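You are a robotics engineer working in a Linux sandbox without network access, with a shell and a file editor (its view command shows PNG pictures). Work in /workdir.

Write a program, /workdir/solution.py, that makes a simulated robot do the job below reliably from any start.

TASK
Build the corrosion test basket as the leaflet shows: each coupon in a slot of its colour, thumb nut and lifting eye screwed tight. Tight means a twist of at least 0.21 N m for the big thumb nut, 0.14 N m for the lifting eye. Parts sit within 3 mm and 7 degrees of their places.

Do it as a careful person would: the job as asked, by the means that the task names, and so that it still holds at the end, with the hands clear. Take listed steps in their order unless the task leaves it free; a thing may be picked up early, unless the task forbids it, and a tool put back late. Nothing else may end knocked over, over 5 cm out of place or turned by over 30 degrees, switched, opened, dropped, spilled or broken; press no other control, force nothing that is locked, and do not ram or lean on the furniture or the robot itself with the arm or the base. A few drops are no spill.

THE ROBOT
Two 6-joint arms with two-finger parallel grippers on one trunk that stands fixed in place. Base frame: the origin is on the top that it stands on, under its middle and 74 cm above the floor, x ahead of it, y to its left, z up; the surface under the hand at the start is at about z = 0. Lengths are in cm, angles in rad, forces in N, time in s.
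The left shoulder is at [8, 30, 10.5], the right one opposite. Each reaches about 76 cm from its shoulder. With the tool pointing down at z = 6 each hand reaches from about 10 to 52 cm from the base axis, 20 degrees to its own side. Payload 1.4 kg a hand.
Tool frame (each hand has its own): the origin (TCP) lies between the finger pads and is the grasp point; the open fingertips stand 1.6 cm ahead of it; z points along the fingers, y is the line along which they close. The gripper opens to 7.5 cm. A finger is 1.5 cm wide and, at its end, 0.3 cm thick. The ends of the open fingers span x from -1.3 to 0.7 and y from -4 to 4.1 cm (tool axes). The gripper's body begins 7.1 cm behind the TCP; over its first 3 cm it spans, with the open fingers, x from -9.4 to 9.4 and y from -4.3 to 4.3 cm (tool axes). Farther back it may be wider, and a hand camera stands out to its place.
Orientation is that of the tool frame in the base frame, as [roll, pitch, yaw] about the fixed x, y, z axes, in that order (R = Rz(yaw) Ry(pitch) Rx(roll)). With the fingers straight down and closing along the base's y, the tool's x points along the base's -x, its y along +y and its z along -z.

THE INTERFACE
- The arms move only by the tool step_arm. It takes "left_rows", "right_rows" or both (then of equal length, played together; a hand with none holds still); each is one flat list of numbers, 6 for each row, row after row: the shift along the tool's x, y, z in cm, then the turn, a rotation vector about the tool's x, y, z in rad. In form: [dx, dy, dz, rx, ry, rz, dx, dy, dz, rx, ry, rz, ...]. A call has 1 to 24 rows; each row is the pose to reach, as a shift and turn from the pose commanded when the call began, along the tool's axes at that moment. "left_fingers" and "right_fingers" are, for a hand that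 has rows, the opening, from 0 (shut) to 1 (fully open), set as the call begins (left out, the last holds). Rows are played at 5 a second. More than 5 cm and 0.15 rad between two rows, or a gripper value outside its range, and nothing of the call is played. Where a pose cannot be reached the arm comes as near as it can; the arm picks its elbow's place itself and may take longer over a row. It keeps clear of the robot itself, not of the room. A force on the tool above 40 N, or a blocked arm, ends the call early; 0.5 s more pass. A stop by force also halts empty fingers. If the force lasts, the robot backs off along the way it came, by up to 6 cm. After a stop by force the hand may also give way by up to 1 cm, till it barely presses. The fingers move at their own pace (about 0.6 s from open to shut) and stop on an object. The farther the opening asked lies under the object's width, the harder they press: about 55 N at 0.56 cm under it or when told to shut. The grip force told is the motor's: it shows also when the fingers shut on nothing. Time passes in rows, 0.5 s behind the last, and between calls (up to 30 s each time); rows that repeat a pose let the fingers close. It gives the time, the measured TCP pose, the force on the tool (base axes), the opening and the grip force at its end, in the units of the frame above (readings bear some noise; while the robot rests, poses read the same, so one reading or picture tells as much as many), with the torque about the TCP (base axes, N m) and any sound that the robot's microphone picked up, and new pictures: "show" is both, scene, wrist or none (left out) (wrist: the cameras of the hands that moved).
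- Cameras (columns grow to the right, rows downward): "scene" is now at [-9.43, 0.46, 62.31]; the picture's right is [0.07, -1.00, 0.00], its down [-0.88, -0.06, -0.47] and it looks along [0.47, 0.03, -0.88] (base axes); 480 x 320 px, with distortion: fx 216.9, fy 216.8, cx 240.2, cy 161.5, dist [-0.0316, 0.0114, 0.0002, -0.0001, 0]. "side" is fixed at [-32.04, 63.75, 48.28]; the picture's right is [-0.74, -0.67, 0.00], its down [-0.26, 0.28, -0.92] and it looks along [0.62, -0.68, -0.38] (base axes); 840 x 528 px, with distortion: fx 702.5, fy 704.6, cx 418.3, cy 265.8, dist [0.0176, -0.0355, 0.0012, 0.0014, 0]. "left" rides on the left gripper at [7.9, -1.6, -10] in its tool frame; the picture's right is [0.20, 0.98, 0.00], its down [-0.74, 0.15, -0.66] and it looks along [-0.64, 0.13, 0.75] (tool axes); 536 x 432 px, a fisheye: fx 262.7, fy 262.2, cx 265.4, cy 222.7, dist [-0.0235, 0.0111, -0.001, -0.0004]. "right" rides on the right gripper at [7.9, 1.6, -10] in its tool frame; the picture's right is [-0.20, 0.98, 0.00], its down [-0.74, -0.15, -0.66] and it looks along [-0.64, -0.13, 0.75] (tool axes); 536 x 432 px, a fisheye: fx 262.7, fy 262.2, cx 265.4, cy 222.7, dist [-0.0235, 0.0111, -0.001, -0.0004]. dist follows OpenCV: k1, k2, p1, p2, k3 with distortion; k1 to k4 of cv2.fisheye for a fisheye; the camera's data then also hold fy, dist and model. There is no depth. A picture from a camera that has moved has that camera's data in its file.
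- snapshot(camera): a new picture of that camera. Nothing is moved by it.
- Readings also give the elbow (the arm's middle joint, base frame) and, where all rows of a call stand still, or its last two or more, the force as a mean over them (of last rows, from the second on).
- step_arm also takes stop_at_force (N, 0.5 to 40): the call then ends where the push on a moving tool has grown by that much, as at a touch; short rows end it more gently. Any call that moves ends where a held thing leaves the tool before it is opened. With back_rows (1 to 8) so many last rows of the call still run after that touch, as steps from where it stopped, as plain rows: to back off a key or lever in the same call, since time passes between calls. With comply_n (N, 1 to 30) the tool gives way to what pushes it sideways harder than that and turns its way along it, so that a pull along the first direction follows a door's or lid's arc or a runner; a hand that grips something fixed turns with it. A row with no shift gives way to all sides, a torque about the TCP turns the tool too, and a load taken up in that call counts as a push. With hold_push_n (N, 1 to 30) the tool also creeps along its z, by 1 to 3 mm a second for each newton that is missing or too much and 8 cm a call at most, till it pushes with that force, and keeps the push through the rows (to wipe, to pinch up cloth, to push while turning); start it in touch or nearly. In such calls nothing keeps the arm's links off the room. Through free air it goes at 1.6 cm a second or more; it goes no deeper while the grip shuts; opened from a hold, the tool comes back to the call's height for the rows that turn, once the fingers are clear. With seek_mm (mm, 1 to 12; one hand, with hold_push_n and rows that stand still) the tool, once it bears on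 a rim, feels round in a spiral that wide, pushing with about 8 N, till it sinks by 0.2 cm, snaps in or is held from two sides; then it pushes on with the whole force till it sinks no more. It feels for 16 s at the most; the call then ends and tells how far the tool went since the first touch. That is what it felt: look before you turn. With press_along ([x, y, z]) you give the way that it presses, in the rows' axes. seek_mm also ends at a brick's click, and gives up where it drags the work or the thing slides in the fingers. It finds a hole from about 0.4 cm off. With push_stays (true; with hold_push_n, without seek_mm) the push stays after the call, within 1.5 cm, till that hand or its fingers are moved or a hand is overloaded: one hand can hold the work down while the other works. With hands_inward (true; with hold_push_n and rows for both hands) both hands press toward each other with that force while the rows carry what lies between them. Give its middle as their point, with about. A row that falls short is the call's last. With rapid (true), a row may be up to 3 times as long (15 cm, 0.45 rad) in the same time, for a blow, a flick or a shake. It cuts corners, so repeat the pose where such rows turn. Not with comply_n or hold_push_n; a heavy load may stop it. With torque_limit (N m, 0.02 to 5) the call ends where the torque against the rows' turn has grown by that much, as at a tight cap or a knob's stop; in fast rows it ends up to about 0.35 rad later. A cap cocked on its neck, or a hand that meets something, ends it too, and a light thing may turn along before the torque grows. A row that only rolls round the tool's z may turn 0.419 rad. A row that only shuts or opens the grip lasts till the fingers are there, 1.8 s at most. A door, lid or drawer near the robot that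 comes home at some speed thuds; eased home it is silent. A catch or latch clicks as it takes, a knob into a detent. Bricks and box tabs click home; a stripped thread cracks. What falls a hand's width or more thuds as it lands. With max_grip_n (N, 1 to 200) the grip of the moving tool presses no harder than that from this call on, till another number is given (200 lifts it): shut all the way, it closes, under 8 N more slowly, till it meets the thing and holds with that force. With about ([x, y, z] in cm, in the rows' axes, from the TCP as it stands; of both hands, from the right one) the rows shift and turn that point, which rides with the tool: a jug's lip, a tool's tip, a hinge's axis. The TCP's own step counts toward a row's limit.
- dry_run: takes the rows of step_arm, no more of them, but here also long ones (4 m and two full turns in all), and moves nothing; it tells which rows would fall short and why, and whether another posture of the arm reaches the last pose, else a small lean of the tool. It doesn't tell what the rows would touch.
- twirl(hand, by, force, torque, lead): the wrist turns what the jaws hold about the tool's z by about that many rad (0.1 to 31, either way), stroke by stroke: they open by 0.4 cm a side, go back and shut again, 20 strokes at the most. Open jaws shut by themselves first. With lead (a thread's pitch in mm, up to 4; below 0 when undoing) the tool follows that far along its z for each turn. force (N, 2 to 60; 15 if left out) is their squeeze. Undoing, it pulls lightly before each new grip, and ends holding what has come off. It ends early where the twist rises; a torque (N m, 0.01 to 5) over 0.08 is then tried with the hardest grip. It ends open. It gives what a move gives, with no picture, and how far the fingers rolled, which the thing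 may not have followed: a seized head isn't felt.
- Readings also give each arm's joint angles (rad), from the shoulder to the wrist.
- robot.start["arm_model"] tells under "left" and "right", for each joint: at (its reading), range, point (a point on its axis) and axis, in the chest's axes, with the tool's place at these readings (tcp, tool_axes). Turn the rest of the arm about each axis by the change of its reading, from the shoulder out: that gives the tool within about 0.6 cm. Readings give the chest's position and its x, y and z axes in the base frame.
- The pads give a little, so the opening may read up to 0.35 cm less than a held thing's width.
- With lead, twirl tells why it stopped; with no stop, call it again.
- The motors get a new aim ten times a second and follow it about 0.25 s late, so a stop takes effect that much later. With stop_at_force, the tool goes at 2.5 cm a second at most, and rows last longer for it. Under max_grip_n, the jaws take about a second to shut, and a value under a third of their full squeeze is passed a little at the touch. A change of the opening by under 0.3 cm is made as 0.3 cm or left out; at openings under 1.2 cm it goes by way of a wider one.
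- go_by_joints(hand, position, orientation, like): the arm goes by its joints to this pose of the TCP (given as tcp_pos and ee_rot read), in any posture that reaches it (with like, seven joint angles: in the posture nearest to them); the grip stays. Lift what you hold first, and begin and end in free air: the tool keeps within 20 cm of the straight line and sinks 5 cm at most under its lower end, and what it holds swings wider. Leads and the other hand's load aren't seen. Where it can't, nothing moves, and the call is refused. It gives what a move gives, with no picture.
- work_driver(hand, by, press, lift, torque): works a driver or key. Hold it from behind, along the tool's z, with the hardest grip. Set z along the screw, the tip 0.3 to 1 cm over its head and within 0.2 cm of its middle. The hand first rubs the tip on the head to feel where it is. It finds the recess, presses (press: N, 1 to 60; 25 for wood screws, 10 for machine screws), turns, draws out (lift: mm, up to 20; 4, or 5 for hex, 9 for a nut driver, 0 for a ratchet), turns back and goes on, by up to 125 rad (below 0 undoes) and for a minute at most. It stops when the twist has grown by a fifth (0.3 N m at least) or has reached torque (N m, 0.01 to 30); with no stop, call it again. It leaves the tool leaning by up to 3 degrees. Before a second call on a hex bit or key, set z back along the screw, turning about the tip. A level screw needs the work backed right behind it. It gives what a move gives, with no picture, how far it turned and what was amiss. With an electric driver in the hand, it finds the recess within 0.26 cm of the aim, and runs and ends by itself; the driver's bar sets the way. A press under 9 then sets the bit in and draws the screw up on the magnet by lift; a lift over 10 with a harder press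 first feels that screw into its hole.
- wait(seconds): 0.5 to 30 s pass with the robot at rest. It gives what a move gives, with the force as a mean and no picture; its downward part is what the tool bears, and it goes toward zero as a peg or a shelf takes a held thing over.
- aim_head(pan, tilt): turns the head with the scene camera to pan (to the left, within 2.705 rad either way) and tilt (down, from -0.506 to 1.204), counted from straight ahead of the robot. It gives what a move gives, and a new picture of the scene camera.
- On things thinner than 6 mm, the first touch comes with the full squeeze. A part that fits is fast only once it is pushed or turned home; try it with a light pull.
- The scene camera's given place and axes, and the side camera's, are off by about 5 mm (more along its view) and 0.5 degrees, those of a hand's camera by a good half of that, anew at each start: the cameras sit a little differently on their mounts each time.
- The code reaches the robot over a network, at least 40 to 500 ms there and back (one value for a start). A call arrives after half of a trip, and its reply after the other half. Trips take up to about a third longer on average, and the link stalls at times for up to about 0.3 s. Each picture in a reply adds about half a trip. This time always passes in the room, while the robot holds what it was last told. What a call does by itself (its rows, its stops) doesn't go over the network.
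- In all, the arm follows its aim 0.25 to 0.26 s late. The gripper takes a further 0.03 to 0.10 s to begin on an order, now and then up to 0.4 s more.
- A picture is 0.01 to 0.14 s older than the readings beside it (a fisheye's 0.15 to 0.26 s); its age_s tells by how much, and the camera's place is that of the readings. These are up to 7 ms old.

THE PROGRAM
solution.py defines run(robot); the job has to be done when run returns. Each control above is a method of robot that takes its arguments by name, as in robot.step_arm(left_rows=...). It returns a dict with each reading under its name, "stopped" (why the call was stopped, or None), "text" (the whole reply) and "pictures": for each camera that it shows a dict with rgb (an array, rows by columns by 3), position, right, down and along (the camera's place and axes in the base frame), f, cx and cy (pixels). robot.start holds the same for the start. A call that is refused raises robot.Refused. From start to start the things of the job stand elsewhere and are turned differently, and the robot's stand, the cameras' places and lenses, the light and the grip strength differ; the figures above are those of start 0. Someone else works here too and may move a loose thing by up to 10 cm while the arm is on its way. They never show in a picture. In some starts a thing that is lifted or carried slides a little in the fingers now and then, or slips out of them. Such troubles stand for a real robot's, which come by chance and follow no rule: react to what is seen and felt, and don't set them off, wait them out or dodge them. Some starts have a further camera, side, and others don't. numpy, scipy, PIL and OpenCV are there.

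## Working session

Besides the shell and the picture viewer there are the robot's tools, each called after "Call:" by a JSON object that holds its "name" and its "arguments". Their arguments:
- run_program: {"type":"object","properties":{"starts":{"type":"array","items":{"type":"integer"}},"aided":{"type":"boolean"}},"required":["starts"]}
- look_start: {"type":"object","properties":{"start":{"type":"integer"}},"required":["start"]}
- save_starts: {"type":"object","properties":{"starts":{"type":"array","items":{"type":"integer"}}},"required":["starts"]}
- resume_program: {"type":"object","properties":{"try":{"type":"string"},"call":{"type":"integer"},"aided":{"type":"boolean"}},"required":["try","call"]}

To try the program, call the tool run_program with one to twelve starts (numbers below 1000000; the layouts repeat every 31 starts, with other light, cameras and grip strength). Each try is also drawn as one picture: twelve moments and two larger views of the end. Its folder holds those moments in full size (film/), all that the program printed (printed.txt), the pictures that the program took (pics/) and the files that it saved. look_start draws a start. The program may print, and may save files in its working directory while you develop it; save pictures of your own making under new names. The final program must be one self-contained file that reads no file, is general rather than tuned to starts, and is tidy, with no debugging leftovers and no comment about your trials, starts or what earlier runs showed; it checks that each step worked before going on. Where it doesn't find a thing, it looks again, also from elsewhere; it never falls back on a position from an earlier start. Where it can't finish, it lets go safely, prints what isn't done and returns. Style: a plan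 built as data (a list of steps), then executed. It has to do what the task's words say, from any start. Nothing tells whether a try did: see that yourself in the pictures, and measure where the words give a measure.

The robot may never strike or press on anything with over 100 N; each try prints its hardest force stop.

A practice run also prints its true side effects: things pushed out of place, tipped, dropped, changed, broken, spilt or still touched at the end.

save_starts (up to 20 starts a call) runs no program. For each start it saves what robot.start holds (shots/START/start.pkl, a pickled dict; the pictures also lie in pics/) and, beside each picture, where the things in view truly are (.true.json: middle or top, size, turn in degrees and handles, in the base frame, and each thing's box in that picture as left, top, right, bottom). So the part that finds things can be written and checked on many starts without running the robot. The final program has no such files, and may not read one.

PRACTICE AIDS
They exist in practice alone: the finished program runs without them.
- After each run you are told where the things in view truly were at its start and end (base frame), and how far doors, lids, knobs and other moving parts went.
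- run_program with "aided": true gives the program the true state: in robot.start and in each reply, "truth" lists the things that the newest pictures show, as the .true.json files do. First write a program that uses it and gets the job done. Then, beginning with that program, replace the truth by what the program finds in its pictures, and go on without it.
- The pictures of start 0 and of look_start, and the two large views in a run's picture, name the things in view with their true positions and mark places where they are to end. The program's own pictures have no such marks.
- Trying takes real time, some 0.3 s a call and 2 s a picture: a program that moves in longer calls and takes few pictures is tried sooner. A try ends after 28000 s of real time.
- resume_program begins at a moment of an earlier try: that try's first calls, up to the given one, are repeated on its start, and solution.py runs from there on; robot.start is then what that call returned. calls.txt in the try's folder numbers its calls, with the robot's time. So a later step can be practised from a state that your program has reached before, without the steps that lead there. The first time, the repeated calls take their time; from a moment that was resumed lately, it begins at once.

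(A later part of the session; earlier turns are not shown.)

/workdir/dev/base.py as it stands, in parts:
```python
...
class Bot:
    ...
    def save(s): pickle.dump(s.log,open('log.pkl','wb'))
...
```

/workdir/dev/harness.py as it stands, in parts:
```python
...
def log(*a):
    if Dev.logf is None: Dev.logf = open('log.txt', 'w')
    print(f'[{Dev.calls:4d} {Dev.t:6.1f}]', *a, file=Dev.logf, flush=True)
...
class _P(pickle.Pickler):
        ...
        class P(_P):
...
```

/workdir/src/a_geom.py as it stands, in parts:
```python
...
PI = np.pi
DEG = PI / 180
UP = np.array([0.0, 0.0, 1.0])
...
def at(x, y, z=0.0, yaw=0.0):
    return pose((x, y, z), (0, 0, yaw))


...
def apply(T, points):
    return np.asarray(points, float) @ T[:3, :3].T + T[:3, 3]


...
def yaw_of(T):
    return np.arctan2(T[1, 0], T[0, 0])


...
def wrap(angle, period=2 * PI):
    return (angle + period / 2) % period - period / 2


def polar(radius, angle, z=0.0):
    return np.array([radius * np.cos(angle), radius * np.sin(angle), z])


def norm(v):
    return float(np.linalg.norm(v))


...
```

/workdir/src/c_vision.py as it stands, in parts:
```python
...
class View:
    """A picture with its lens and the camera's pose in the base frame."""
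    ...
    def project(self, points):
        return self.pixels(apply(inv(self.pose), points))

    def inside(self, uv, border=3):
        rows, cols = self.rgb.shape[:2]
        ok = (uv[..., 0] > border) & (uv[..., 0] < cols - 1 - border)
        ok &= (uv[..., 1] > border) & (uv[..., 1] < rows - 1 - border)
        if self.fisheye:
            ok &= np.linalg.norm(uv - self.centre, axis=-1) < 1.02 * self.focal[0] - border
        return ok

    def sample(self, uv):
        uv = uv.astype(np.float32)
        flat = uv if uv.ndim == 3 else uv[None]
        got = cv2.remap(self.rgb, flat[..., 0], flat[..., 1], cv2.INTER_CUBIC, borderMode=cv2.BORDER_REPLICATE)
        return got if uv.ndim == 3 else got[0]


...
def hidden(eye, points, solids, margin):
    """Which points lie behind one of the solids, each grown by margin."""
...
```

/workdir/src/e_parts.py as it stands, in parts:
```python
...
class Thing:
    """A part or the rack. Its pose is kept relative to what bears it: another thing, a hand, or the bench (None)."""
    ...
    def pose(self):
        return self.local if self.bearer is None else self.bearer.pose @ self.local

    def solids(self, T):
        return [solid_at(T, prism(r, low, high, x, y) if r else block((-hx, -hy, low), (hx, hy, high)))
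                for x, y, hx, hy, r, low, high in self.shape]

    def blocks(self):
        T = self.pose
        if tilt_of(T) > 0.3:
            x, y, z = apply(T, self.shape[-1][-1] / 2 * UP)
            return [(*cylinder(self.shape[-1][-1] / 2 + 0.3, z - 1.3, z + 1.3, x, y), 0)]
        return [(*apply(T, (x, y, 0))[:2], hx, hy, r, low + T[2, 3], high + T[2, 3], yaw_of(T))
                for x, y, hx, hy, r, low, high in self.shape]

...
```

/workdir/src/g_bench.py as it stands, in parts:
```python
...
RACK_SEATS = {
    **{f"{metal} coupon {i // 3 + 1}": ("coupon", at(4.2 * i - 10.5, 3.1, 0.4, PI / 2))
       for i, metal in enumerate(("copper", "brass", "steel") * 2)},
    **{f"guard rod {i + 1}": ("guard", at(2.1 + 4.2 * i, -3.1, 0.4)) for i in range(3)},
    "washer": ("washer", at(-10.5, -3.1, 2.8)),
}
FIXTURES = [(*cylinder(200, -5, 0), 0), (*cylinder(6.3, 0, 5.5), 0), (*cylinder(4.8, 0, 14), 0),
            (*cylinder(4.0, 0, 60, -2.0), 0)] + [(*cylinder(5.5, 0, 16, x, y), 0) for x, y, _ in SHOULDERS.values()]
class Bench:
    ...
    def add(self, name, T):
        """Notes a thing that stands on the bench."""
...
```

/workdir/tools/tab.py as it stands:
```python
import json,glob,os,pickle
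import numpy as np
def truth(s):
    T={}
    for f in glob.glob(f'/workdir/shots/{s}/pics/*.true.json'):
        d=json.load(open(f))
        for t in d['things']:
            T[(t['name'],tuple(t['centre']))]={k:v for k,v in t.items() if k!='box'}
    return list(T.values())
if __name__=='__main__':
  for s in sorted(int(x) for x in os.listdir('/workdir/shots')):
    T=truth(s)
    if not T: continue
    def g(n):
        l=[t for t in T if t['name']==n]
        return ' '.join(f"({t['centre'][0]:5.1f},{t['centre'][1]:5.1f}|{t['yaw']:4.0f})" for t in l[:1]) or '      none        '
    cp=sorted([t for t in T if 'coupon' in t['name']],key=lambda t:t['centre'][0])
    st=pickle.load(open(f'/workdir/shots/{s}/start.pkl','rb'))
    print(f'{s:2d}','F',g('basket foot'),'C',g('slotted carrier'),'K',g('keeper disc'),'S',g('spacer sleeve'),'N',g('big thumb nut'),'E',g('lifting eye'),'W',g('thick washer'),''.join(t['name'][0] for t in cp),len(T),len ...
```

View /workdir/scratch/a.png

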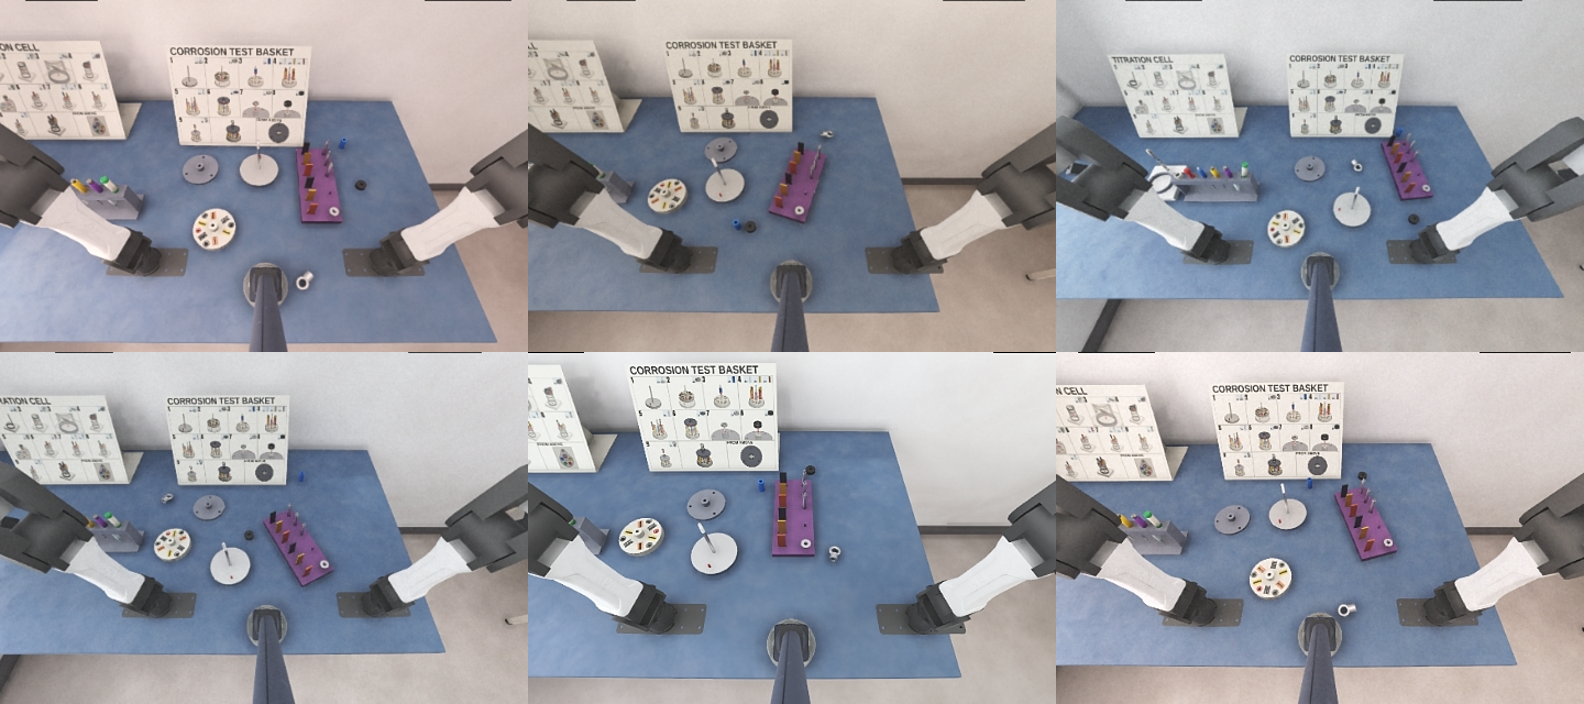

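```bash
cd /workdir && python3 -c "
import sys; sys.path.insert(0,'tools')
from tab import truth
seen=set()
for s in (5,7,9,26):
  for t in truth(s):
    if t['name'] not in seen: seen.add(t['name']); print(s,t)
"; ls runs/005_start3/pics | grep png | tr '\n' ' '
```

```text
5 {'name': 'basket foot', 'centre': [22.0, 9.7, 7.4], 'size': [12.0, 12.0, 14.8], 'yaw': 177.0, 'tilt': 0, 'foot_top_z': [0.0, 14.8]}
5 {'name': 'slotted carrier', 'centre': [23.8, 29.4, 1.8], 'size': [11.2, 11.2, 3.6], 'yaw': 120.0, 'tilt': 0, 'foot_top_z': [0.0, 3.6]}
5 {'name': 'keeper disc', 'centre': [43.3, 32.2, 1.2], 'size': [11.2, 11.2, 2.4], 'yaw': -77.0, 'tilt': 0, 'foot_top_z': [0.0, 2.4]}
5 {'name': 'copper coupon', 'centre': [27.7, -8.2, 3.9], 'size': [2.0, 0.3, 7.0], 'yaw': -90.0, 'tilt': 0, 'foot_top_z': [0.4, 7.4]}
5 {'name': 'brass coupon', 'centre': [44.5, -8.1, 3.9], 'size': [2.0, 0.3, 7.0], 'yaw': -90.0, 'tilt': 0, 'foot_top_z': [0.4, 7.4]}
5 {'name': 'steel coupon', 'centre': [36.1, -8.2, 3.9], 'size': [2.0, 0.3, 7.0], 'yaw': -90.0, 'tilt': 0, 'foot_top_z': [0.4, 7.4]}
5 {'name': 'guard rod', 'centre': [40.3, -14.4, 4.5], 'size': [1.0, 1.0, 8.1], 'yaw': -90.0, 'tilt': 0, 'foot_top_z': [0.4, 8.5]}
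5 {'name': 'spacer sleeve', 'centre': [16.9, -7.2, 2.0], 'size': [1.8, 1.8, 4.0], 'yaw': -116.0, 'tilt': 0, 'foot_top_z': [0.0, 4.0]}
5 {'name': 'thick washer', 'centre': [27.7, -14.4, 3.1], 'size': [2.5, 2.5, 0.5], 'yaw': -90.0, 'tilt': 0, 'foot_top_z': [2.8, 3.3]}
5 {'name': 'big thumb nut', 'centre': [36.3, 11.4, 0.7], 'size': [3.2, 3.2, 1.3], 'yaw': 60.0, 'tilt': 0, 'foot_top_z': [0.0, 1.3]}
5 {'name': 'lifting eye', 'centre': [18.8, -12.8, 0.8], 'size': [3.5, 2.1, 4.8], 'yaw': -1.0, 'tilt': 104, 'foot_top_z': [-0.7, 2.4]}
000_left.png 000_right.png 000_scene.png 000_side.png 004_left.png 008_left.png 011_left.png 013_left.png 016_left.png 018_left.png 022_right.png 025_right.png 029_right.png 031_right.png 034_right.png 038_right.png 040_right.png 044_side.png 
```

```bash
cd /workdir && cat > dev/s1.py <<'EOF'
import sys,glob,pickle
sys.path.insert(0,'/workdir/tools')
exec(''.join(open(f).read() for f in sorted(glob.glob('/workdir/src/*.py'))))
from tab import truth
np.set_printoptions(precision=2,suppress=True,linewidth=160)
def feats(view):
    grid=np.stack(np.meshgrid(np.arange(10,50,1.),np.arange(-25,25,1.),[0.]),-1).reshape(-1,3)
    uv=view.project(grid); c=np.log(view.sample(uv[view.inside(uv)]).clip(1)+4)
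    blue=c[:,2]-c[:,0]; bench=np.median(c[blue>np.percentile(blue,50)],0)
    L=np.log(view.rgb+4)-bench
    return np.stack([L[...,1],L[...,0]-L[...,2],L[...,1]-L[...,2]],-1),np.exp(bench)
for f in sorted(glob.glob('/workdir/runs/014_*/survey.pkl')):
    d=pickle.load(open(f,'rb')); v=View(d['parked']['scene']); F,b=feats(v); T=d['truth']
    print(f[-20:-11],b)
    def at_(p):
        u,w=v.project(np.array(p,float)).round().astype(int); return F[w,u]
    def ringv(c,r,z): return np.array([at_(np.r_[c[:2],z]+polar(r,a)) for a in np.arange(24)*PI/12])
    for n,r,z in (('basket foot',4,1.2),('keeper disc',3,.8),('slotted carrier',5.1,1.8),('big thumb nut',.8,1),('spacer sleeve',.3,2),('lifting eye',1,1)):
        if n in T: x=ringv(np.array(T[n][0]['centre']),r,z); print('  ',n,np.median(x,0),x.std(0),end='')
    w=T['thick washer'][0]; R=at(*w['centre'][:2],0,(w['yaw']+90)*DEG)@at(10.5,3.1)
    print('\n   rack',np.median([at_(apply(R,(x,0,2))) for x in range(-11,0)],0),'bench',ringv(np.array([0,0]),13,0)[[0,1,2,3,4,5,-1,-2,-3,-4,-5]].std(0))
for s in (0,5,9,14,22,25,30):
    st=pickle.load(open(f'/workdir/shots/{s}/start.pkl','rb'))
    for cam in ('scene','left','right'):
        v=View(st['pictures'][cam]); 
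        try: print(s,cam,feats(v)[1],end=' ')
        except Exception as e: print('-',end=' ')
    print()
EOF
python3 dev/s1.py
```

```text
4_start40 [112.13 123.55 148.1 ]
   basket foot [0.48 0.38 0.21] [0.07 0.   0.01]   keeper disc [0.17 0.28 0.12] [0.01 0.   0.  ]   slotted carrier [0.62 0.4  0.23] [0.17 0.03 0.02]   big thumb nut [-0.67  0.34  0.16] [0.17 0.06 0.03]   spacer sleeve [-0.49 -0.65 -0.39] [0.04 0.07 0.03]   lifting eye [0.25 0.32 0.17] [0.49 0.07 0.05]
   rack [-0.35  0.33 -0.22] bench [0.08 0.03 0.01]
4_start41 [ 95.   108.75 129.68]
   basket foot [0.51 0.4  0.22] [0.16 0.07 0.01]   keeper disc [0.14 0.31 0.14] [0.03 0.01 0.01]   slotted carrier [0.52 0.43 0.25] [0.25 0.09 0.05]   big thumb nut [-0.53  0.36  0.18] [0.09 0.05 0.03]   spacer sleeve [-0.21 -0.44 -0.23] [0.2  0.12 0.06]   lifting eye [0.27 0.33 0.17] [0.32 0.04 0.03]
   rack [-0.31  0.35 -0.22] bench [0.02 0.02 0.01]
4_start47 [ 96.   119.84 150.39]
   basket foot [0.54 0.43 0.22] [0.12 0.03 0.01]   keeper disc [0.16 0.31 0.13] [0.03 0.01 0.01]   slotted carrier [0.62 0.46 0.24] [0.15 0.05 0.03]   big thumb nut [-0.59  0.33  0.15] [0.09 0.11 0.07]   spacer sleeve [-0.34 -0.57 -0.31] [0.05 0.04 0.03]   lifting eye [0.01 0.31 0.16] [0.43 0.12 0.07]
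   rack [-0.33  0.36 -0.22] bench [0.21 0.21 0.12]
4_start55 [ 95.32 116.13 148.12]
   basket foot [0.6  0.42 0.23] [0.13 0.01 0.01]   keeper disc [0.18 0.32 0.15] [0.05 0.01 0.01]   slotted carrier [0.51 0.46 0.26] [0.39 0.17 0.1 ]   big thumb nut [-0.61  0.33  0.16] [0.1  0.07 0.03]   spacer sleeve [-0.45 -0.63 -0.37] [0.07 0.06 0.03]   lifting eye [0.17 0.35 0.19] [0.18 0.03 0.02]
   rack [-0.27  0.37 -0.18] bench [0.03 0.02 0.01]
4_start57 [105.38 129.27 160.35]
   basket foot [0.53 0.41 0.21] [0.05 0.   0.  ]   keeper disc [0.18 0.31 0.13] [0.23 0.03 0.02]   slotted carrier [0.29 0.45 0.25] [0.35 0.12 0.07]   big thumb nut [-0.93  0.28  0.13] [0.27 0.16 0.09]   spacer sleeve [-0.57 -0.73 -0.41] [0.04 0.05 0.01]   lifting eye [-0.17  0.22  0.11] [0.43 0.14 0.08]Traceback (most recent call last):
  File "/workdir/dev/s1.py", line 21, in <module>
    print('\n   rack',np.median([at_(apply(R,(x,0,2))) for x in range(-11,0)],0),'bench',ringv(np.array([0,0]),13,0)[[0,1,2,3,4,5,-1,-2,-3,-4,-5]].std(0))
                                                                                         ~~~~~^^^^^^^^^^^^^^^^^^^^^^
  File "/workdir/dev/s1.py", line 17, in ringv
    def ringv(c,r,z): return np.array([at_(np.r_[c[:2],z]+polar(r,a)) for a in np.arange(24)*PI/12])
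                                       ~~~^^^^^^^^^^^^^^^^^^^^^^^^^^^
  File "/workdir/dev/s1.py", line 16, in at_
    u,w=v.project(np.array(p,float)).round().astype(int); return F[w,u]
                                                                 ~^^^^^
IndexError: index 328 is out of bounds for axis 0 with size 320
```

```bash
cd /workdir && cat > src/e_survey.py <<'EOF'
# ---------------------------------------------------------------- finding things by their colours
# A colour is told by its brightness, redness and greenness, as logarithms and relative to the bench top.

PALETTE = {"bench": (0, 0, 0), "shade": (-0.4, 0, 0), "white": (0.55, 0.42, 0.22), "grey": (0.15, 0.31, 0.13),
           "dark": (-0.6, 0.33, 0.15), "blue": (-0.42, -0.5, -0.29), "purple": (-0.32, 0.35, -0.21),
           "warm": (0.1, 0.9, 0.45)}
# The height at which a thing shows its colours, its radius there, and the least share of each group of colours.
LOOKS = {
    "foot": (1.2, 5.7, [(0.92, "white")]),
    "carrier": (1.8, 5.4, [(0.5, "white"), (0.08, "warm"), (0.9, "white", "warm", "grey", "dark")]),
    "keeper": (0.8, 5.4, [(0.9, "grey")]),
    "sleeve": (2.0, 1.0, [(0.8, "blue")]),
    "nut": (0.8, 1.5, [(0.9, "dark")]),
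    "eye": (1.0, 1.9, [(0.6, "white", "grey"), (0.2, "white")]),
    "rack": (2.0, 5.4, [(0.6, "purple")]),
}
CELL, MAP_CORNER = 0.4, np.array([-10.0, -60.0])
MAP = np.stack(np.meshgrid(*[MAP_CORNER[i] + CELL * np.arange(n) for i, n in enumerate((200, 320))], indexing="ij"), -1)


def disc(radius):
    reach = np.arange(-int(radius / CELL), int(radius / CELL) + 1) * CELL
    return (np.hypot(*np.meshgrid(reach, reach)) <= radius).astype(np.uint8)


def cells_of(points):
    index = np.rint((np.asarray(points)[..., :2] - MAP_CORNER) / CELL).astype(int)
    return tuple(np.clip(index[..., i], 0, MAP.shape[i] - 1) for i in range(2))


class Survey:
    """A view with each pixel put to a colour of the palette."""

    def __init__(self, view):
        self.view = view
        logs = np.log(cv2.GaussianBlur(view.rgb, (0, 0), 0.5) + 4)
        top = logs[self.pixels_of(0.0)][self.inside(0.0)]
        blueness = top[:, 2] - top[:, 0]
        bench = np.median(top[blueness > np.percentile(blueness, 97) - 0.15], 0)
        red, green, blue = np.moveaxis(logs - bench, -1, 0)
        tones = np.stack([green, red - blue, green - blue], -1)
        misfit = (((tones[:, :, None] - list(PALETTE.values())) * [0.55, 1, 1.3]) ** 2).sum(-1)
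        self.colours = misfit.argmin(-1)

    def project(self, height):
        return self.view.project(np.dstack([MAP, np.full(MAP.shape[:2], height)]))

    def inside(self, height):
        return self.view.inside(self.project(height))

    def pixels_of(self, height):
        uv = np.rint(self.project(height)).astype(int)
        return tuple(np.clip(uv[..., 1 - i], 0, self.view.rgb.shape[i] - 1) for i in range(2))

    def mask(self, height, *names):
        """The map's cells that show one of these colours."""
        wanted = [list(PALETTE).index(name) for name in names]
        return np.isin(self.colours[self.pixels_of(height)], wanted) & self.inside(height)

    def share(self, height, radius, *names):
        kernel = disc(radius).astype(np.float32)
        return cv2.filter2D(self.mask(height, *names).astype(np.float32), -1, kernel / kernel.sum())

    def likeness(self, kind):
        """How much each cell looks like a thing of this kind with bare bench around it."""
        height, radius, groups = LOOKS[kind]
        within = np.prod([np.minimum(self.share(height, radius, *names) / least, 1) for least, *names in groups], 0)
        inner, outer = (radius + 1.0) ** 2, (radius + 2.6) ** 2
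        bare = [area * self.share(height, area ** 0.5, "bench", "shade") for area in (inner, outer)]
        around = (bare[1] - bare[0]) / (outer - inner)
        middle = self.share(height, radius + 0.5, *{name for _, *names in groups for name in names})
        return within * np.clip(around / (0.3 if kind in ("rack", "sleeve") else 0.75), 0, 1) * (0.7 + 0.3 * middle)

    def candidates(self, kind, count=4):
        """Places where a thing of this kind may stand, the likeliest first, with their likeness."""
        likeness, found = self.likeness(kind) * (MAP[..., 0] < 62) * (np.abs(MAP[..., 1]) < 52), []
        while len(found) < count and likeness.max() > 0.2:
            cell = np.unravel_index(likeness.argmax(), likeness.shape)
            found.append((self.rack_at(MAP[cell]) if kind == "rack" else at(*MAP[cell]), likeness[cell]))
            likeness[np.linalg.norm(MAP - MAP[cell], axis=2) < 2 * LOOKS[kind][1] + 1] = 0
        return found

    def rack_at(self, xy):
        purple = cv2.morphologyEx(self.mask(2.0, "purple").astype(np.uint8), cv2.MORPH_OPEN, disc(0.5))
        patches = cv2.connectedComponents(cv2.morphologyEx(purple, cv2.MORPH_CLOSE, disc(2.0)))[1]
        points = MAP[(patches == patches[cells_of(xy)]) & (purple > 0)].astype(np.float32)
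        middle, (length, width), degrees = cv2.minAreaRect(np.r_[points, [xy]].astype(np.float32))
        return at(*middle, 0, wrap(degrees * DEG + (PI / 2 if width > length else 0), PI))

    def is_bare(self, xy):
        return self.share(0.8, 1.2, "bench", "shade")[cells_of(xy)] > 0.95

    def clutter(self, solids):
        """Each cell's distance from whatever stands on the bench besides these solids and the robot."""
        taken = ~self.mask(0.0, "bench", "shade") & self.inside(0.0)
        points = np.c_[MAP[taken], np.zeros(taken.sum())]
        taken[taken] = ~hidden(self.view.pose[:3, 3], points, solids, 1.3) & (points[:, 0] > 16)
        taken = cv2.morphologyEx(taken.astype(np.uint8), cv2.MORPH_OPEN, disc(0.9))
        return CELL * cv2.distanceTransform(1 - taken, cv2.DIST_L2, 5)


EOF
git init -q 2>/dev/null; mv src/e_parts.py src/e1_parts.py; mv src/e_survey.py src/e2_survey.py
cat > dev/lib.py <<'EOF'
import sys,glob,pickle,os,time
sys.path.insert(0,'/workdir/tools')
exec(''.join(open(f).read() for f in sorted(glob.glob('/workdir/src/*.py'))))
from tab import truth
from PIL import Image
np.set_printoptions(precision=2,suppress=True,linewidth=170)
NAMES={'foot': 'basket foot', 'carrier': 'slotted carrier', 'keeper': 'keeper disc', 'sleeve': 'spacer sleeve', 'nut': 'big thumb nut', 'eye': 'lifting eye','rack':'thick washer'}
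def tpose(T,k):
    l=[t for t in T if t['name']==NAMES[k]]
    if not l: return None
    t=l[0]
    if k=='rack': return at(*t['centre'][:2],0,(t['yaw']+90)*DEG)@at(10.5,3.1)
    return at(*t['centre'][:2],0,t['yaw']*DEG)
EOF
cat > dev/s2.py <<'EOF'
exec(open('/workdir/dev/lib.py').read())
cases=[]
for f in sorted(glob.glob('/workdir/runs/014_*/survey.pkl')):
    d=pickle.load(open(f,'rb')); cases.append((f[-13:-11],d['parked']['scene'],[t for l in d['truth'].values() for t in l]))
if len(sys.argv)>1:
  for s in sorted(int(x) for x in os.listdir('/workdir/shots')):
    if truth(s): cases.append((s,pickle.load(open(f'/workdir/shots/{s}/start.pkl','rb'))['pictures']['scene'],truth(s)))
ims=[]
for s,pic,T in cases:
    t0=time.time(); S=Survey(View(pic)); out=f'{s} '; things=[]
    for k in LOOKS:
        c=S.candidates(k); P=tpose(T,k)
        if P is None: out+=f'| {k} ?'; continue
        e=[norm(x[0][:2,3]-P[:2,3]) for x in c]
        good=[i for i in range(len(c)) if e[i]<2.5]; bad=[c[i][1] for i in range(len(c)) if e[i]>=2.5]
        out+=f'| {k[:2]} '+(f'{"*"*good[0]}{e[good[0]]:.1f} {c[good[0]][1]:.2f}' if good else 'MISS')+f'/{max(bad+[0]):.2f}'
        if k=='rack' and c: out+=f' {wrap(yaw_of(c[0][0])-yaw_of(P))/DEG:.0f}'
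        if c:
            things.append(Thing(k,k,c[0][0]))
            if k=='rack': things+=[Thing(n,kk,seat,things[-1]) for n,(kk,seat) in RACK_SEATS.items()]
    print(out)
    if len(ims)<6:
        D=S.clutter([x for t in things for x in t.solids(t.pose)])
        im=S.view.rgb[S.pixels_of(0.)].astype(np.uint8); im[(D>0)&(D<.5)]=(255,0,0); ims.append(cv2.resize(im[::-1,::-1],None,fx=1.5,fy=1.5))
Image.fromarray(np.concatenate([np.concatenate(ims[:3],1),np.concatenate(ims[3:6],1)])).save('/workdir/scratch/a.png')
EOF
python3 dev/s2.py all
```

```text
40 | fo 0.6 0.97/0.81| ca 0.5 1.00/0.27| ke 0.3 0.98/0.63| sl 0.5 0.95/0.28| nu 0.5 0.86/0.73| ey 0.6 0.89/0.74| ra 0.2 0.94/0.44 0
41 | fo 0.3 0.96/0.75| ca 0.8 1.00/0.29| ke 0.7 0.97/0.33| sl 0.4 0.89/0.00| nu 0.7 0.89/0.74| ey 1.3 0.90/0.76| ra 0.8 0.95/0.36 -1
47 | fo 0.4 0.96/0.76| ca 0.5 1.00/0.40| ke 0.6 0.97/0.78| sl 1.6 0.94/0.86| nu 0.6 0.87/0.84| ey 1.2 0.92/0.88| ra 1.6 0.95/0.36 -0
55 | fo 1.0 0.96/0.78| ca 0.9 1.00/0.28| ke 0.9 0.97/0.65| sl 1.6 0.94/0.00| nu 0.8 0.86/0.75| ey MISS/0.75| ra 0.3 0.97/0.34 1
57 | fo 1.5 0.96/0.71| ca 1.1 1.00/0.30| ke 1.4 0.97/0.24| sl 1.7 0.93/0.00| nu 1.0 0.88/0.83| ey 1.2 0.84/0.71| ra 0.9 0.94/0.51 0
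60 | fo 0.5 0.96/0.74| ca 0.2 1.00/0.34| ke 0.7 0.97/0.60| sl 0.6 0.93/0.00| nu 0.7 0.86/0.76| ey 0.4 0.87/0.75| ra 0.4 0.95/0.33 0
0 | fo 1.1 0.98/0.79| ca 1.6 1.00/0.39| ke 1.6 0.98/0.47| sl 1.1 0.91/0.00| nu MISS/0.94| ey 1.2 0.91/0.73| ra 1.3 0.93/0.00 -1
1 | fo 1.3 0.93/0.81| ca 2.4 1.00/0.36| ke 2.0 0.88/0.68| sl 1.0 0.93/0.00| nu **1.1 0.82/0.94| ey 0.7 0.84/0.72| ra 1.4 0.94/0.00 1
2 | fo 0.2 0.95/0.65| ca 1.2 0.82/0.38| ke 0.5 0.96/0.34| sl 0.7 0.91/0.00| nu MISS/0.96| ey 0.4 0.89/0.77| ra 0.3 0.94/0.54 -0
3 | fo 0.3 0.97/0.75| ca 0.4 1.00/0.00| ke 0.5 0.96/0.54| sl 0.9 0.93/0.00| nu ***0.3 0.89/0.96| ey 0.4 0.88/0.73| ra 0.7 0.94/0.49 -0
4 | fo 0.6 0.97/0.83| ca 0.3 1.00/0.26| ke 0.6 0.97/0.50| sl 0.6 0.46/0.00| nu **0.6 0.84/0.97| ey 0.1 0.89/0.76| ra 0.8 0.93/0.00 -0
5 | fo 0.4 0.93/0.69| ca 0.6 1.00/0.30| ke 0.5 0.92/0.74| sl 0.5 0.91/0.00| nu ***0.4 0.86/0.95| ey 0.4 0.86/0.78| ra 0.9 0.93/0.36 0
6 | fo 0.7 0.97/0.78| ca 1.0 1.00/0.27| ke 0.4 0.97/0.38| sl 0.7 0.92/0.00| nu ***0.7 0.87/0.93| ey 1.3 0.91/0.67| ra 0.7 0.93/0.00 1
7 | fo 0.7 0.97/0.79| ca 0.3 1.00/0.30| ke 0.5 0.98/0.50| sl 0.3 0.94/0.00| nu **0.6 0.89/0.95| ey 0.2 0.92/0.71| ra 0.4 0.93/0.00 -1
8 | fo 1.5 0.96/0.72| ca 1.1 1.00/0.33| ke 1.4 0.97/0.61| sl 0.9 0.93/0.00| nu ***1.3 0.89/0.93| ey 1.0 0.87/0.74| ra 1.4 0.95/0.35 1
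9 | fo 1.4 0.96/0.81| ca 0.8 0.84/0.29| ke 1.0 0.97/0.78| sl 0.8 0.93/0.33| nu **0.7 0.89/0.94| ey 1.2 0.87/0.72| ra 0.7 0.93/0.00 -2
10 | fo 1.0 0.96/0.63| ca 1.1 0.24/0.00| ke 0.9 0.96/0.41| sl 0.8 0.89/0.00| nu 0.7 0.90/0.75| ey 1.4 0.88/0.76| ra 1.0 0.94/0.33 -0
11 | fo 0.8 0.96/0.77| ca 0.6 1.00/0.30| ke 0.9 0.97/0.52| sl 0.4 0.91/0.00| nu MISS/0.93| ey 0.9 0.88/0.73| ra 0.5 0.93/0.00 -0
12 | fo 1.3 0.96/0.85| ca 0.8 1.00/0.29| ke 1.2 0.97/0.74| sl 1.4 0.93/0.90| nu *1.3 0.87/0.94| ey *1.1 0.86/0.87| ra 1.3 0.93/0.63 0
14 | fo 0.4 0.97/0.77| ca 0.6 1.00/0.42| ke 0.8 0.97/0.30| sl 0.3 0.93/0.00| nu **0.6 0.88/0.97| ey 0.3 0.91/0.68| ra 0.5 0.93/0.00 -1
15 | fo 1.1 0.97/0.75| ca 0.6 0.92/0.35| ke 1.1 0.98/0.40| sl 1.0 0.89/0.00| nu **0.6 0.88/0.96| ey 1.1 0.89/0.73| ra 1.2 0.94/0.00 1
16 | fo 1.0 0.96/0.72| ca 0.7 1.00/0.37| ke 1.1 0.97/0.72| sl 1.5 0.94/0.89| nu *0.8 0.82/0.84| ey 1.0 0.89/0.78| ra 0.7 0.93/0.34 1
17 | fo 1.4 0.98/0.83| ca 1.6 1.00/0.34| ke 2.0 0.97/0.35| sl 1.0 0.92/0.00| nu *1.2 0.86/0.95| ey 1.7 0.91/0.84| ra 1.7 0.94/0.00 1
18 | fo 0.7 0.97/0.72| ca 0.1 1.00/0.38| ke 0.6 0.97/0.31| sl 0.1 0.90/0.00| nu **0.2 0.89/0.95| ey 0.2 0.88/0.69| ra 0.6 0.93/0.44 0
19 | fo 0.7 0.87/0.78| ca 0.8 1.00/0.33| ke 1.1 0.95/0.28| sl 1.1 0.94/0.00| nu **0.7 0.86/0.94| ey 0.6 0.87/0.72| ra 1.2 0.94/0.00 -1
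20 | fo 0.1 0.96/0.65| ca 1.7 0.56/0.41| ke 0.1 0.87/0.46| sl 0.4 0.93/0.00| nu MISS/0.93| ey MISS/0.70| ra 0.3 0.94/0.35 0
21 | fo 0.8 0.97/0.78| ca 0.8 1.00/0.35| ke 1.1 0.98/0.50| sl 0.4 0.89/0.00| nu MISS/0.92| ey 1.1 0.92/0.77| ra 0.8 0.94/0.00 1
22 | fo 0.5 0.97/0.71| ca 0.5 1.00/0.29| ke MISS/0.41| sl 0.8 0.91/0.00| nu *0.4 0.87/0.92| ey MISS/0.74| ra 0.1 0.93/0.00 0
23 | fo 1.2 0.96/0.69| ca MISS/0.83| ke 1.0 0.97/0.48| sl 0.9 0.92/0.00| nu ***1.0 0.88/0.96| ey 1.1 0.90/0.73| ra 0.7 0.94/0.00 -0
24 | fo 0.4 0.96/0.75| ca 0.3 1.00/0.29| ke 0.7 0.97/0.35| sl 0.6 0.93/0.38| nu **0.5 0.82/0.95| ey MISS/0.79| ra 0.7 0.97/0.36 1
25 | fo 0.9 0.97/0.80| ca 0.8 1.00/0.26| ke 1.2 0.97/0.39| sl 0.9 0.92/0.00| nu ***1.2 0.77/0.95| ey 1.1 0.89/0.79| ra 1.0 0.94/0.00 -1
26 | fo 1.4 0.95/0.59| ca 2.4 0.28/0.00| ke 1.8 0.96/0.36| sl 1.5 0.92/0.00| nu *2.3 0.75/0.82| ey MISS/0.74| ra 2.0 0.94/0.00 0
27 | fo 0.4 0.96/0.80| ca 0.5 1.00/0.34| ke 0.6 0.97/0.42| sl 0.7 0.93/0.23| nu **0.4 0.87/0.91| ey 0.6 0.89/0.74| ra 0.7 0.95/0.36 -0
28 | fo 0.3 0.97/0.74| ca 0.8 1.00/0.36| ke 0.2 0.97/0.51| sl 0.4 0.92/0.37| nu MISS/0.97| ey 0.5 0.88/0.68| ra 0.8 0.92/0.00 1
29 | fo 0.2 0.96/0.75| ca 0.2 1.00/0.24| ke 0.5 0.96/0.58| sl 0.0 0.93/0.00| nu **0.4 0.87/0.97| ey 0.3 0.89/0.73| ra 0.2 0.95/0.37 0
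30 | fo 1.2 0.96/0.78| ca 0.9 1.00/0.37| ke 1.3 0.97/0.69| sl 1.8 0.95/0.23| nu **1.1 0.89/0.97| ey 1.2 0.88/0.68| ra 0.9 0.93/0.00 0
31 | fo 0.9 0.96/0.77| ca 0.1 1.00/0.28| ke 0.5 0.96/0.61| sl 0.4 0.93/0.00| nu ***0.5 0.89/0.93| ey 0.4 0.89/0.77| ra 0.8 0.93/0.28 0
32 | fo 0.5 0.97/0.81| ca 0.2 1.00/0.43| ke 1.3 0.95/0.34| sl 1.0 0.94/0.00| nu *0.7 0.91/0.92| ey 0.5 0.88/0.71| ra 0.5 0.93/0.00 1
33 | fo 0.4 0.96/0.67| ca 1.3 0.91/0.26| ke 1.0 0.96/0.55| sl 1.1 0.91/0.00| nu **0.8 0.87/0.97| ey 0.6 0.88/0.74| ra 0.7 0.94/0.40 -0
34 | fo 0.5 0.96/0.77| ca 0.9 1.00/0.00| ke 0.5 0.97/0.50| sl 0.4 0.93/0.32| nu ***0.6 0.85/0.96| ey 0.7 0.90/0.77| ra 0.8 0.95/0.30 0
44 | fo 0.5 0.96/0.72| ca 0.1 1.00/0.30| ke 0.3 0.96/0.49| sl 0.3 0.91/0.00| nu ***0.0 0.87/0.97| ey 0.2 0.89/0.73| ra 0.5 0.93/0.00 0
```

View /workdir/scratch/a.png

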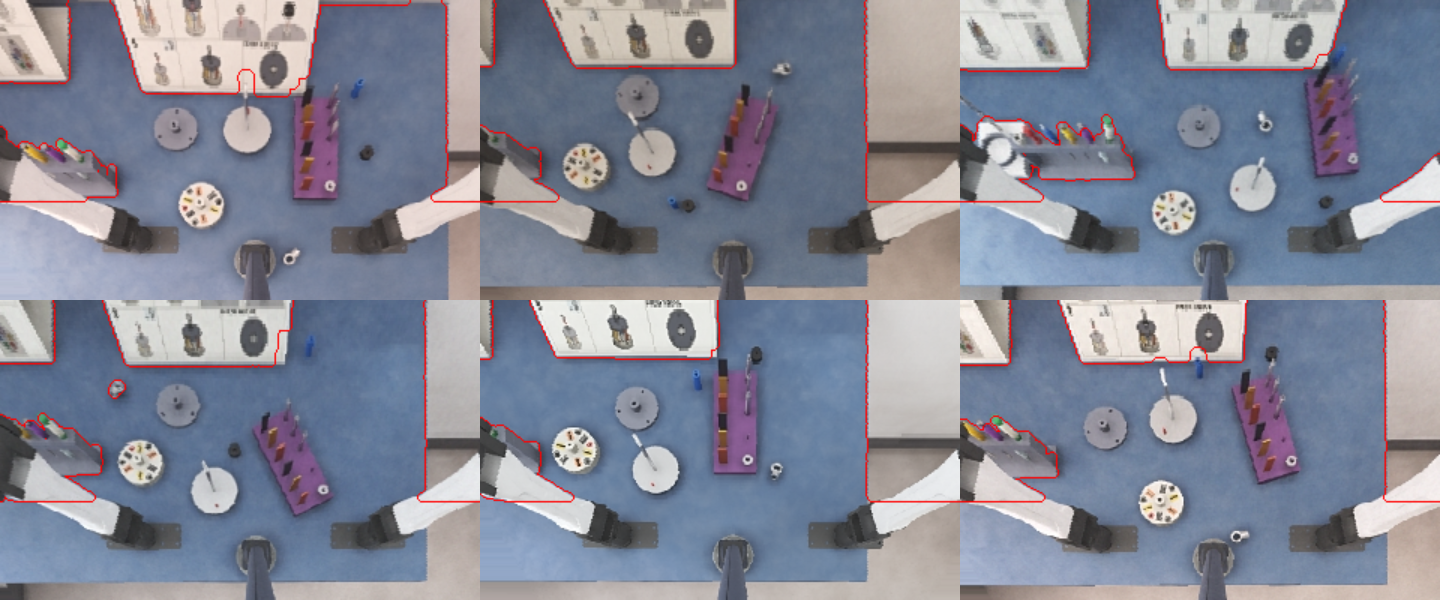

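```bash
cd /workdir && python3 - <<'EOF'
import re
p='src/e2_survey.py'; s=open(p).read()
s=s[:s.index('class Survey:')]+'''class Survey:
    """A view with each pixel put to a colour of the palette, or marked as part of a known thing."""

    NAMES = list(PALETTE) + ["known"]

    def __init__(self, view):
        self.view = view
        logs = np.log(cv2.GaussianBlur(view.rgb, (0, 0), 0.5) + 4)
        rows, cols, inside = self.pixels_of(0.0)
        top = logs[rows, cols][inside]
        blueness = top[:, 2] - top[:, 0]
        bench = np.median(top[blueness > np.percentile(blueness, 97) - 0.15], 0)
        red, green, blue = np.moveaxis(logs - bench, -1, 0)
        tones = np.stack([green, red - blue, green - blue], -1)
        misfit = (((tones[:, :, None] - list(PALETTE.values())) * [0.55, 1, 1.3]) ** 2).sum(-1)
        self.colours = misfit.argmin(-1).astype(np.uint8)

    def pixels_of(self, height):
        uv = self.view.project(np.dstack([MAP, np.full(MAP.shape[:2], height)]))
        rows, cols = (np.clip(np.rint(uv[..., 1 - i]).astype(int), 0, self.view.rgb.shape[i] - 1) for i in range(2))
        return rows, cols, self.view.inside(uv)

    def explain(self, blocks, margin=0.7):
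        """Marks the pixels that these blocks cover."""
        for x, y, half_x, half_y, radius, low, high, yaw in blocks:
            rim = np.array([polar(1, (i + 0.5) * PI / 8) for i in range(16)])
            rim = rim * (radius + margin) + np.sign(rim) * [half_x, half_y, 0]
            uv = self.view.project(apply(at(x, y, 0, yaw), np.r_[rim + low * UP, rim + (high + margin) * UP]))
            cv2.fillConvexPoly(self.colours, cv2.convexHull(np.rint(uv).astype(np.int32)), self.NAMES.index("known"))

    def mask(self, height, *names):
        """The map's cells that show one of these colours."""
        rows, cols, inside = self.pixels_of(height)
        return np.isin(self.colours[rows, cols], [self.NAMES.index(name) for name in names]) & inside

    def share(self, height, radius, *names):
        kernel = disc(radius).astype(np.float32)
        return cv2.filter2D(self.mask(height, *names).astype(np.float32), -1, kernel / kernel.sum())

    def likeness(self, kind):
        """How much each cell looks like a thing of this kind with bare bench around it."""
        height, radius, groups = LOOKS[kind]
        within = np.prod([np.minimum(self.share(height, radius, *names) / least, 1) for least, *names in groups], 0)
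        middle = self.share(height, radius + 0.5, *{name for _, *names in groups for name in names})
        if kind in ("rack", "sleeve"):
            return within * (0.7 + 0.3 * middle)
        inner, outer = disc(radius + 1.0).sum(), disc(radius + 2.6).sum()
        bare = [self.share(height, radius + more, "bench", "shade", "known") for more in (1.0, 2.6)]
        around = (bare[1] * outer - bare[0] * inner) / (outer - inner)
        return within * (0.7 + 0.3 * middle) * np.clip((around - 0.45) / 0.45, 0, 1)

    def candidates(self, kind, count=4):
        """Places where a thing of this kind may stand, the likeliest first, with their likeness."""
        likeness, found = self.likeness(kind) * (MAP[..., 0] < 62) * (np.abs(MAP[..., 1]) < 50), []
        while len(found) < count and likeness.max() > 0.12:
            cell = np.unravel_index(likeness.argmax(), likeness.shape)
            found.append((self.rack_at(MAP[cell]) if kind == "rack" else at(*MAP[cell]), likeness[cell]))
            likeness[np.linalg.norm(MAP - MAP[cell], axis=2) < 2 * LOOKS[kind][1] + 1] = 0
        return found

    def rack_at(self, xy):
        purple = cv2.morphologyEx(self.mask(2.0, "purple").astype(np.uint8), cv2.MORPH_OPEN, disc(0.5))
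        patches = cv2.connectedComponents(cv2.morphologyEx(purple, cv2.MORPH_CLOSE, disc(2.0)))[1]
        points = MAP[(patches == patches[cells_of(xy)]) & (purple > 0)]
        middle, (length, width), degrees = cv2.minAreaRect(np.r_[points, [xy]].astype(np.float32))
        return at(*middle, 0, wrap(degrees * DEG + (PI / 2 if width > length else 0), PI))

    def is_bare(self, xy):
        return self.share(0.8, 1.2, "bench", "shade")[cells_of(xy)] > 0.95

    def clutter(self):
        """Each cell's distance from whatever stands on the bench, ahead of the robot, and is not known."""
        taken = self.mask(0.0, *self.NAMES[2:-1]) & (MAP[..., 0] > 16)
        taken = cv2.morphologyEx(taken.astype(np.uint8), cv2.MORPH_OPEN, disc(0.9))
        return CELL * cv2.distanceTransform(1 - taken, cv2.DIST_L2, 5)


'''
s=s.replace('''LOOKS = {
    "foot": (1.2, 5.7, [(0.92, "white")]),
    "carrier": (1.8, 5.4, [(0.5, "white"), (0.08, "warm"), (0.9, "white", "warm", "grey", "dark")]),
''','''LOOKS = {
    "rack": (2.0, 5.4, [(0.6, "purple")]),
    "carrier": (1.8, 5.4, [(0.5, "white"), (0.08, "warm"), (0.9, "white", "warm", "grey", "dark")]),
    "foot": (1.2, 5.7, [(0.92, "white")]),
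''').replace('''    "rack": (2.0, 5.4, [(0.6, "purple")]),
}''','}').replace('''"eye": (1.0, 1.9, [(0.6, "white", "grey"), (0.2, "white")]),''','''"eye": (1.0, 1.9, [(0.55, "white", "grey"), (0.08, "white")]),''')
open(p,'w').write(s)
p='dev/s2.py'; s=open(p).read()
s=s.replace("""        if c:
            things.append(Thing(k,k,c[0][0]))
            if k=='rack': things+=[Thing(n,kk,seat,things[-1]) for n,(kk,seat) in RACK_SEATS.items()]
""","""        if good:
            things=[Thing(k,k,c[good[0]][0])]
            if k=='eye': things[0].local=things[0].local@pose((0,2.4,1.38),(1.8,0,0))
            if k=='rack': things+=[Thing(n,kk,seat,things[0]) for n,(kk,seat) in RACK_SEATS.items()]
            S.explain([r for t in things for r in t.blocks()])
""").replace("S.clutter([x for t in things for x in t.solids(t.pose)])","S.clutter()").replace("S.pixels_of(0.)]","S.pixels_of(0.)[:2]]").replace("things=[]\n","S.explain(FIXTURES[1:3])\n")
open(p,'w').write(s)
EOF
python3 dev/s2.py all | head -24
```

```text
40 | ra 0.2 0.94/0.44 0| ca 0.5 1.00/0.00| fo 0.6 0.97/0.19| ke 0.3 0.98/0.35| sl 0.5 0.95/0.28| nu 0.5 0.86/0.29| ey 0.6 0.89/0.46
41 | ra 0.8 0.95/0.36 -1| ca 0.8 1.00/0.00| fo 0.3 0.96/0.38| ke 0.1 0.90/0.15| sl 0.4 0.89/0.00| nu 0.7 0.89/0.32| ey 1.3 0.90/0.42
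47 | ra 1.6 0.95/0.36 -0| ca 0.5 1.00/0.00| fo 0.4 0.96/0.55| ke 0.6 0.97/0.36| sl 0.8 0.93/0.86| nu 0.6 0.87/0.27| ey 1.2 0.92/0.71
55 | ra 0.3 0.97/0.34 1| ca 0.9 1.00/0.00| fo 1.0 0.96/0.45| ke 0.9 0.97/0.33| sl 1.6 0.94/0.00| nu 0.8 0.86/0.31| ey 0.6 0.91/0.40
57 | ra 0.9 0.94/0.51 0| ca 1.1 1.00/0.00| fo 1.5 0.96/0.42| ke 1.4 0.96/0.00| sl 1.7 0.93/0.00| nu 1.0 0.77/0.33| ey 1.2 0.84/0.37
60 | ra 0.4 0.95/0.33 0| ca 0.2 1.00/0.00| fo 0.5 0.96/0.49| ke 0.7 0.97/0.32| sl 0.6 0.93/0.00| nu 1.1 0.47/0.33| ey 0.6 0.83/0.40
0 | ra 1.3 0.93/0.00 -1| ca 1.6 1.00/0.00| fo 1.1 0.98/0.42| ke 1.6 0.98/0.26| sl 1.1 0.91/0.00| nu 0.8 0.89/0.65| ey 1.2 0.91/0.37
1 | ra 1.4 0.94/0.13 1| ca 2.4 1.00/0.00| fo 1.3 0.93/0.49| ke MISS/0.75| sl 1.0 0.93/0.00| nu 1.1 0.82/0.67| ey MISS/0.60
2 | ra 0.3 0.94/0.54 -0| ca 1.2 0.36/0.00| fo 0.2 0.95/0.49| ke 0.5 0.96/0.20| sl 0.7 0.91/0.00| nu 0.6 0.81/0.69| ey 0.4 0.89/0.48
3 | ra 0.7 0.94/0.49 -0| ca 0.4 1.00/0.00| fo 0.3 0.97/0.37| ke 0.5 0.96/0.25| sl 0.9 0.93/0.00| nu 0.3 0.89/0.66| ey 0.4 0.88/0.43
4 | ra 0.8 0.93/0.00 -0| ca 0.3 1.00/0.00| fo 0.6 0.97/0.62| ke 0.6 0.97/0.23| sl 0.6 0.46/0.00| nu 0.6 0.84/0.72| ey 0.1 0.89/0.44
5 | ra 0.9 0.93/0.36 0| ca 0.6 0.99/0.00| fo 0.4 0.93/0.55| ke 0.5 0.92/0.38| sl 0.5 0.91/0.00| nu 0.4 0.86/0.73| ey 0.8 0.86/0.47
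6 | ra 0.7 0.93/0.00 1| ca 1.0 1.00/0.00| fo 0.7 0.97/0.43| ke 0.4 0.97/0.13| sl 0.7 0.92/0.00| nu 0.7 0.87/0.66| ey 1.3 0.91/0.33
7 | ra 0.4 0.93/0.00 -1| ca 0.3 1.00/0.00| fo 0.7 0.97/0.51| ke 0.5 0.98/0.14| sl 0.3 0.94/0.00| nu 0.6 0.83/0.66| ey 0.2 0.92/0.58
8 | ra 1.4 0.95/0.35 1| ca 1.1 0.70/0.00| fo 1.5 0.96/0.51| ke 1.4 0.97/0.24| sl 0.9 0.93/0.00| nu 1.3 0.89/0.61| ey 1.0 0.87/0.40
9 | ra 0.7 0.93/0.00 -2| ca 0.8 0.84/0.00| fo 1.4 0.96/0.15| ke 1.0 0.97/0.70| sl 0.8 0.93/0.33| nu 0.7 0.89/0.64| ey 0.6 0.85/0.41
10 | ra 1.0 0.94/0.33 -0| ca MISS/0.00| fo 1.0 0.96/0.37| ke 0.9 0.85/0.17| sl 0.8 0.89/0.00| nu 0.7 0.90/0.40| ey 1.4 0.88/0.41
11 | ra 0.5 0.93/0.00 -0| ca 0.6 1.00/0.00| fo 0.8 0.96/0.17| ke 0.9 0.97/0.24| sl 0.4 0.91/0.00| nu 0.9 0.88/0.67| ey 0.9 0.88/0.62
12 | ra 1.3 0.93/0.63 0| ca 0.8 1.00/0.00| fo 1.3 0.96/0.63| ke 1.2 0.97/0.33| sl 1.4 0.93/0.90| nu 1.3 0.87/0.62| ey 1.1 0.86/0.69
14 | ra 0.5 0.93/0.00 -1| ca 0.6 1.00/0.00| fo 0.4 0.97/0.39| ke 0.8 0.97/0.13| sl 0.3 0.93/0.00| nu MISS/0.66| ey 0.4 0.91/0.39
15 | ra 1.2 0.94/0.00 1| ca 0.6 0.52/0.00| fo 1.1 0.97/0.39| ke 1.1 0.98/0.17| sl 1.0 0.89/0.00| nu MISS/0.67| ey 1.1 0.89/0.38
16 | ra 0.7 0.93/0.36 1| ca 0.7 1.00/0.00| fo 1.0 0.96/0.47| ke 1.1 0.97/0.33| sl 1.5 0.94/0.89| nu *1.2 0.45/0.59| ey 1.0 0.89/0.54
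17 | ra 1.7 0.94/0.00 1| ca 1.6 1.00/0.00| fo 1.4 0.98/0.44| ke 2.0 0.97/0.18| sl 1.0 0.92/0.00| nu 1.2 0.86/0.61| ey 1.7 0.91/0.52
18 | ra 0.6 0.93/0.44 0| ca 0.3 0.99/0.00| fo 0.7 0.97/0.14| ke 0.6 0.97/0.14| sl 0.1 0.90/0.00| nu 0.2 0.89/0.66| ey 0.2 0.88/0.34
```

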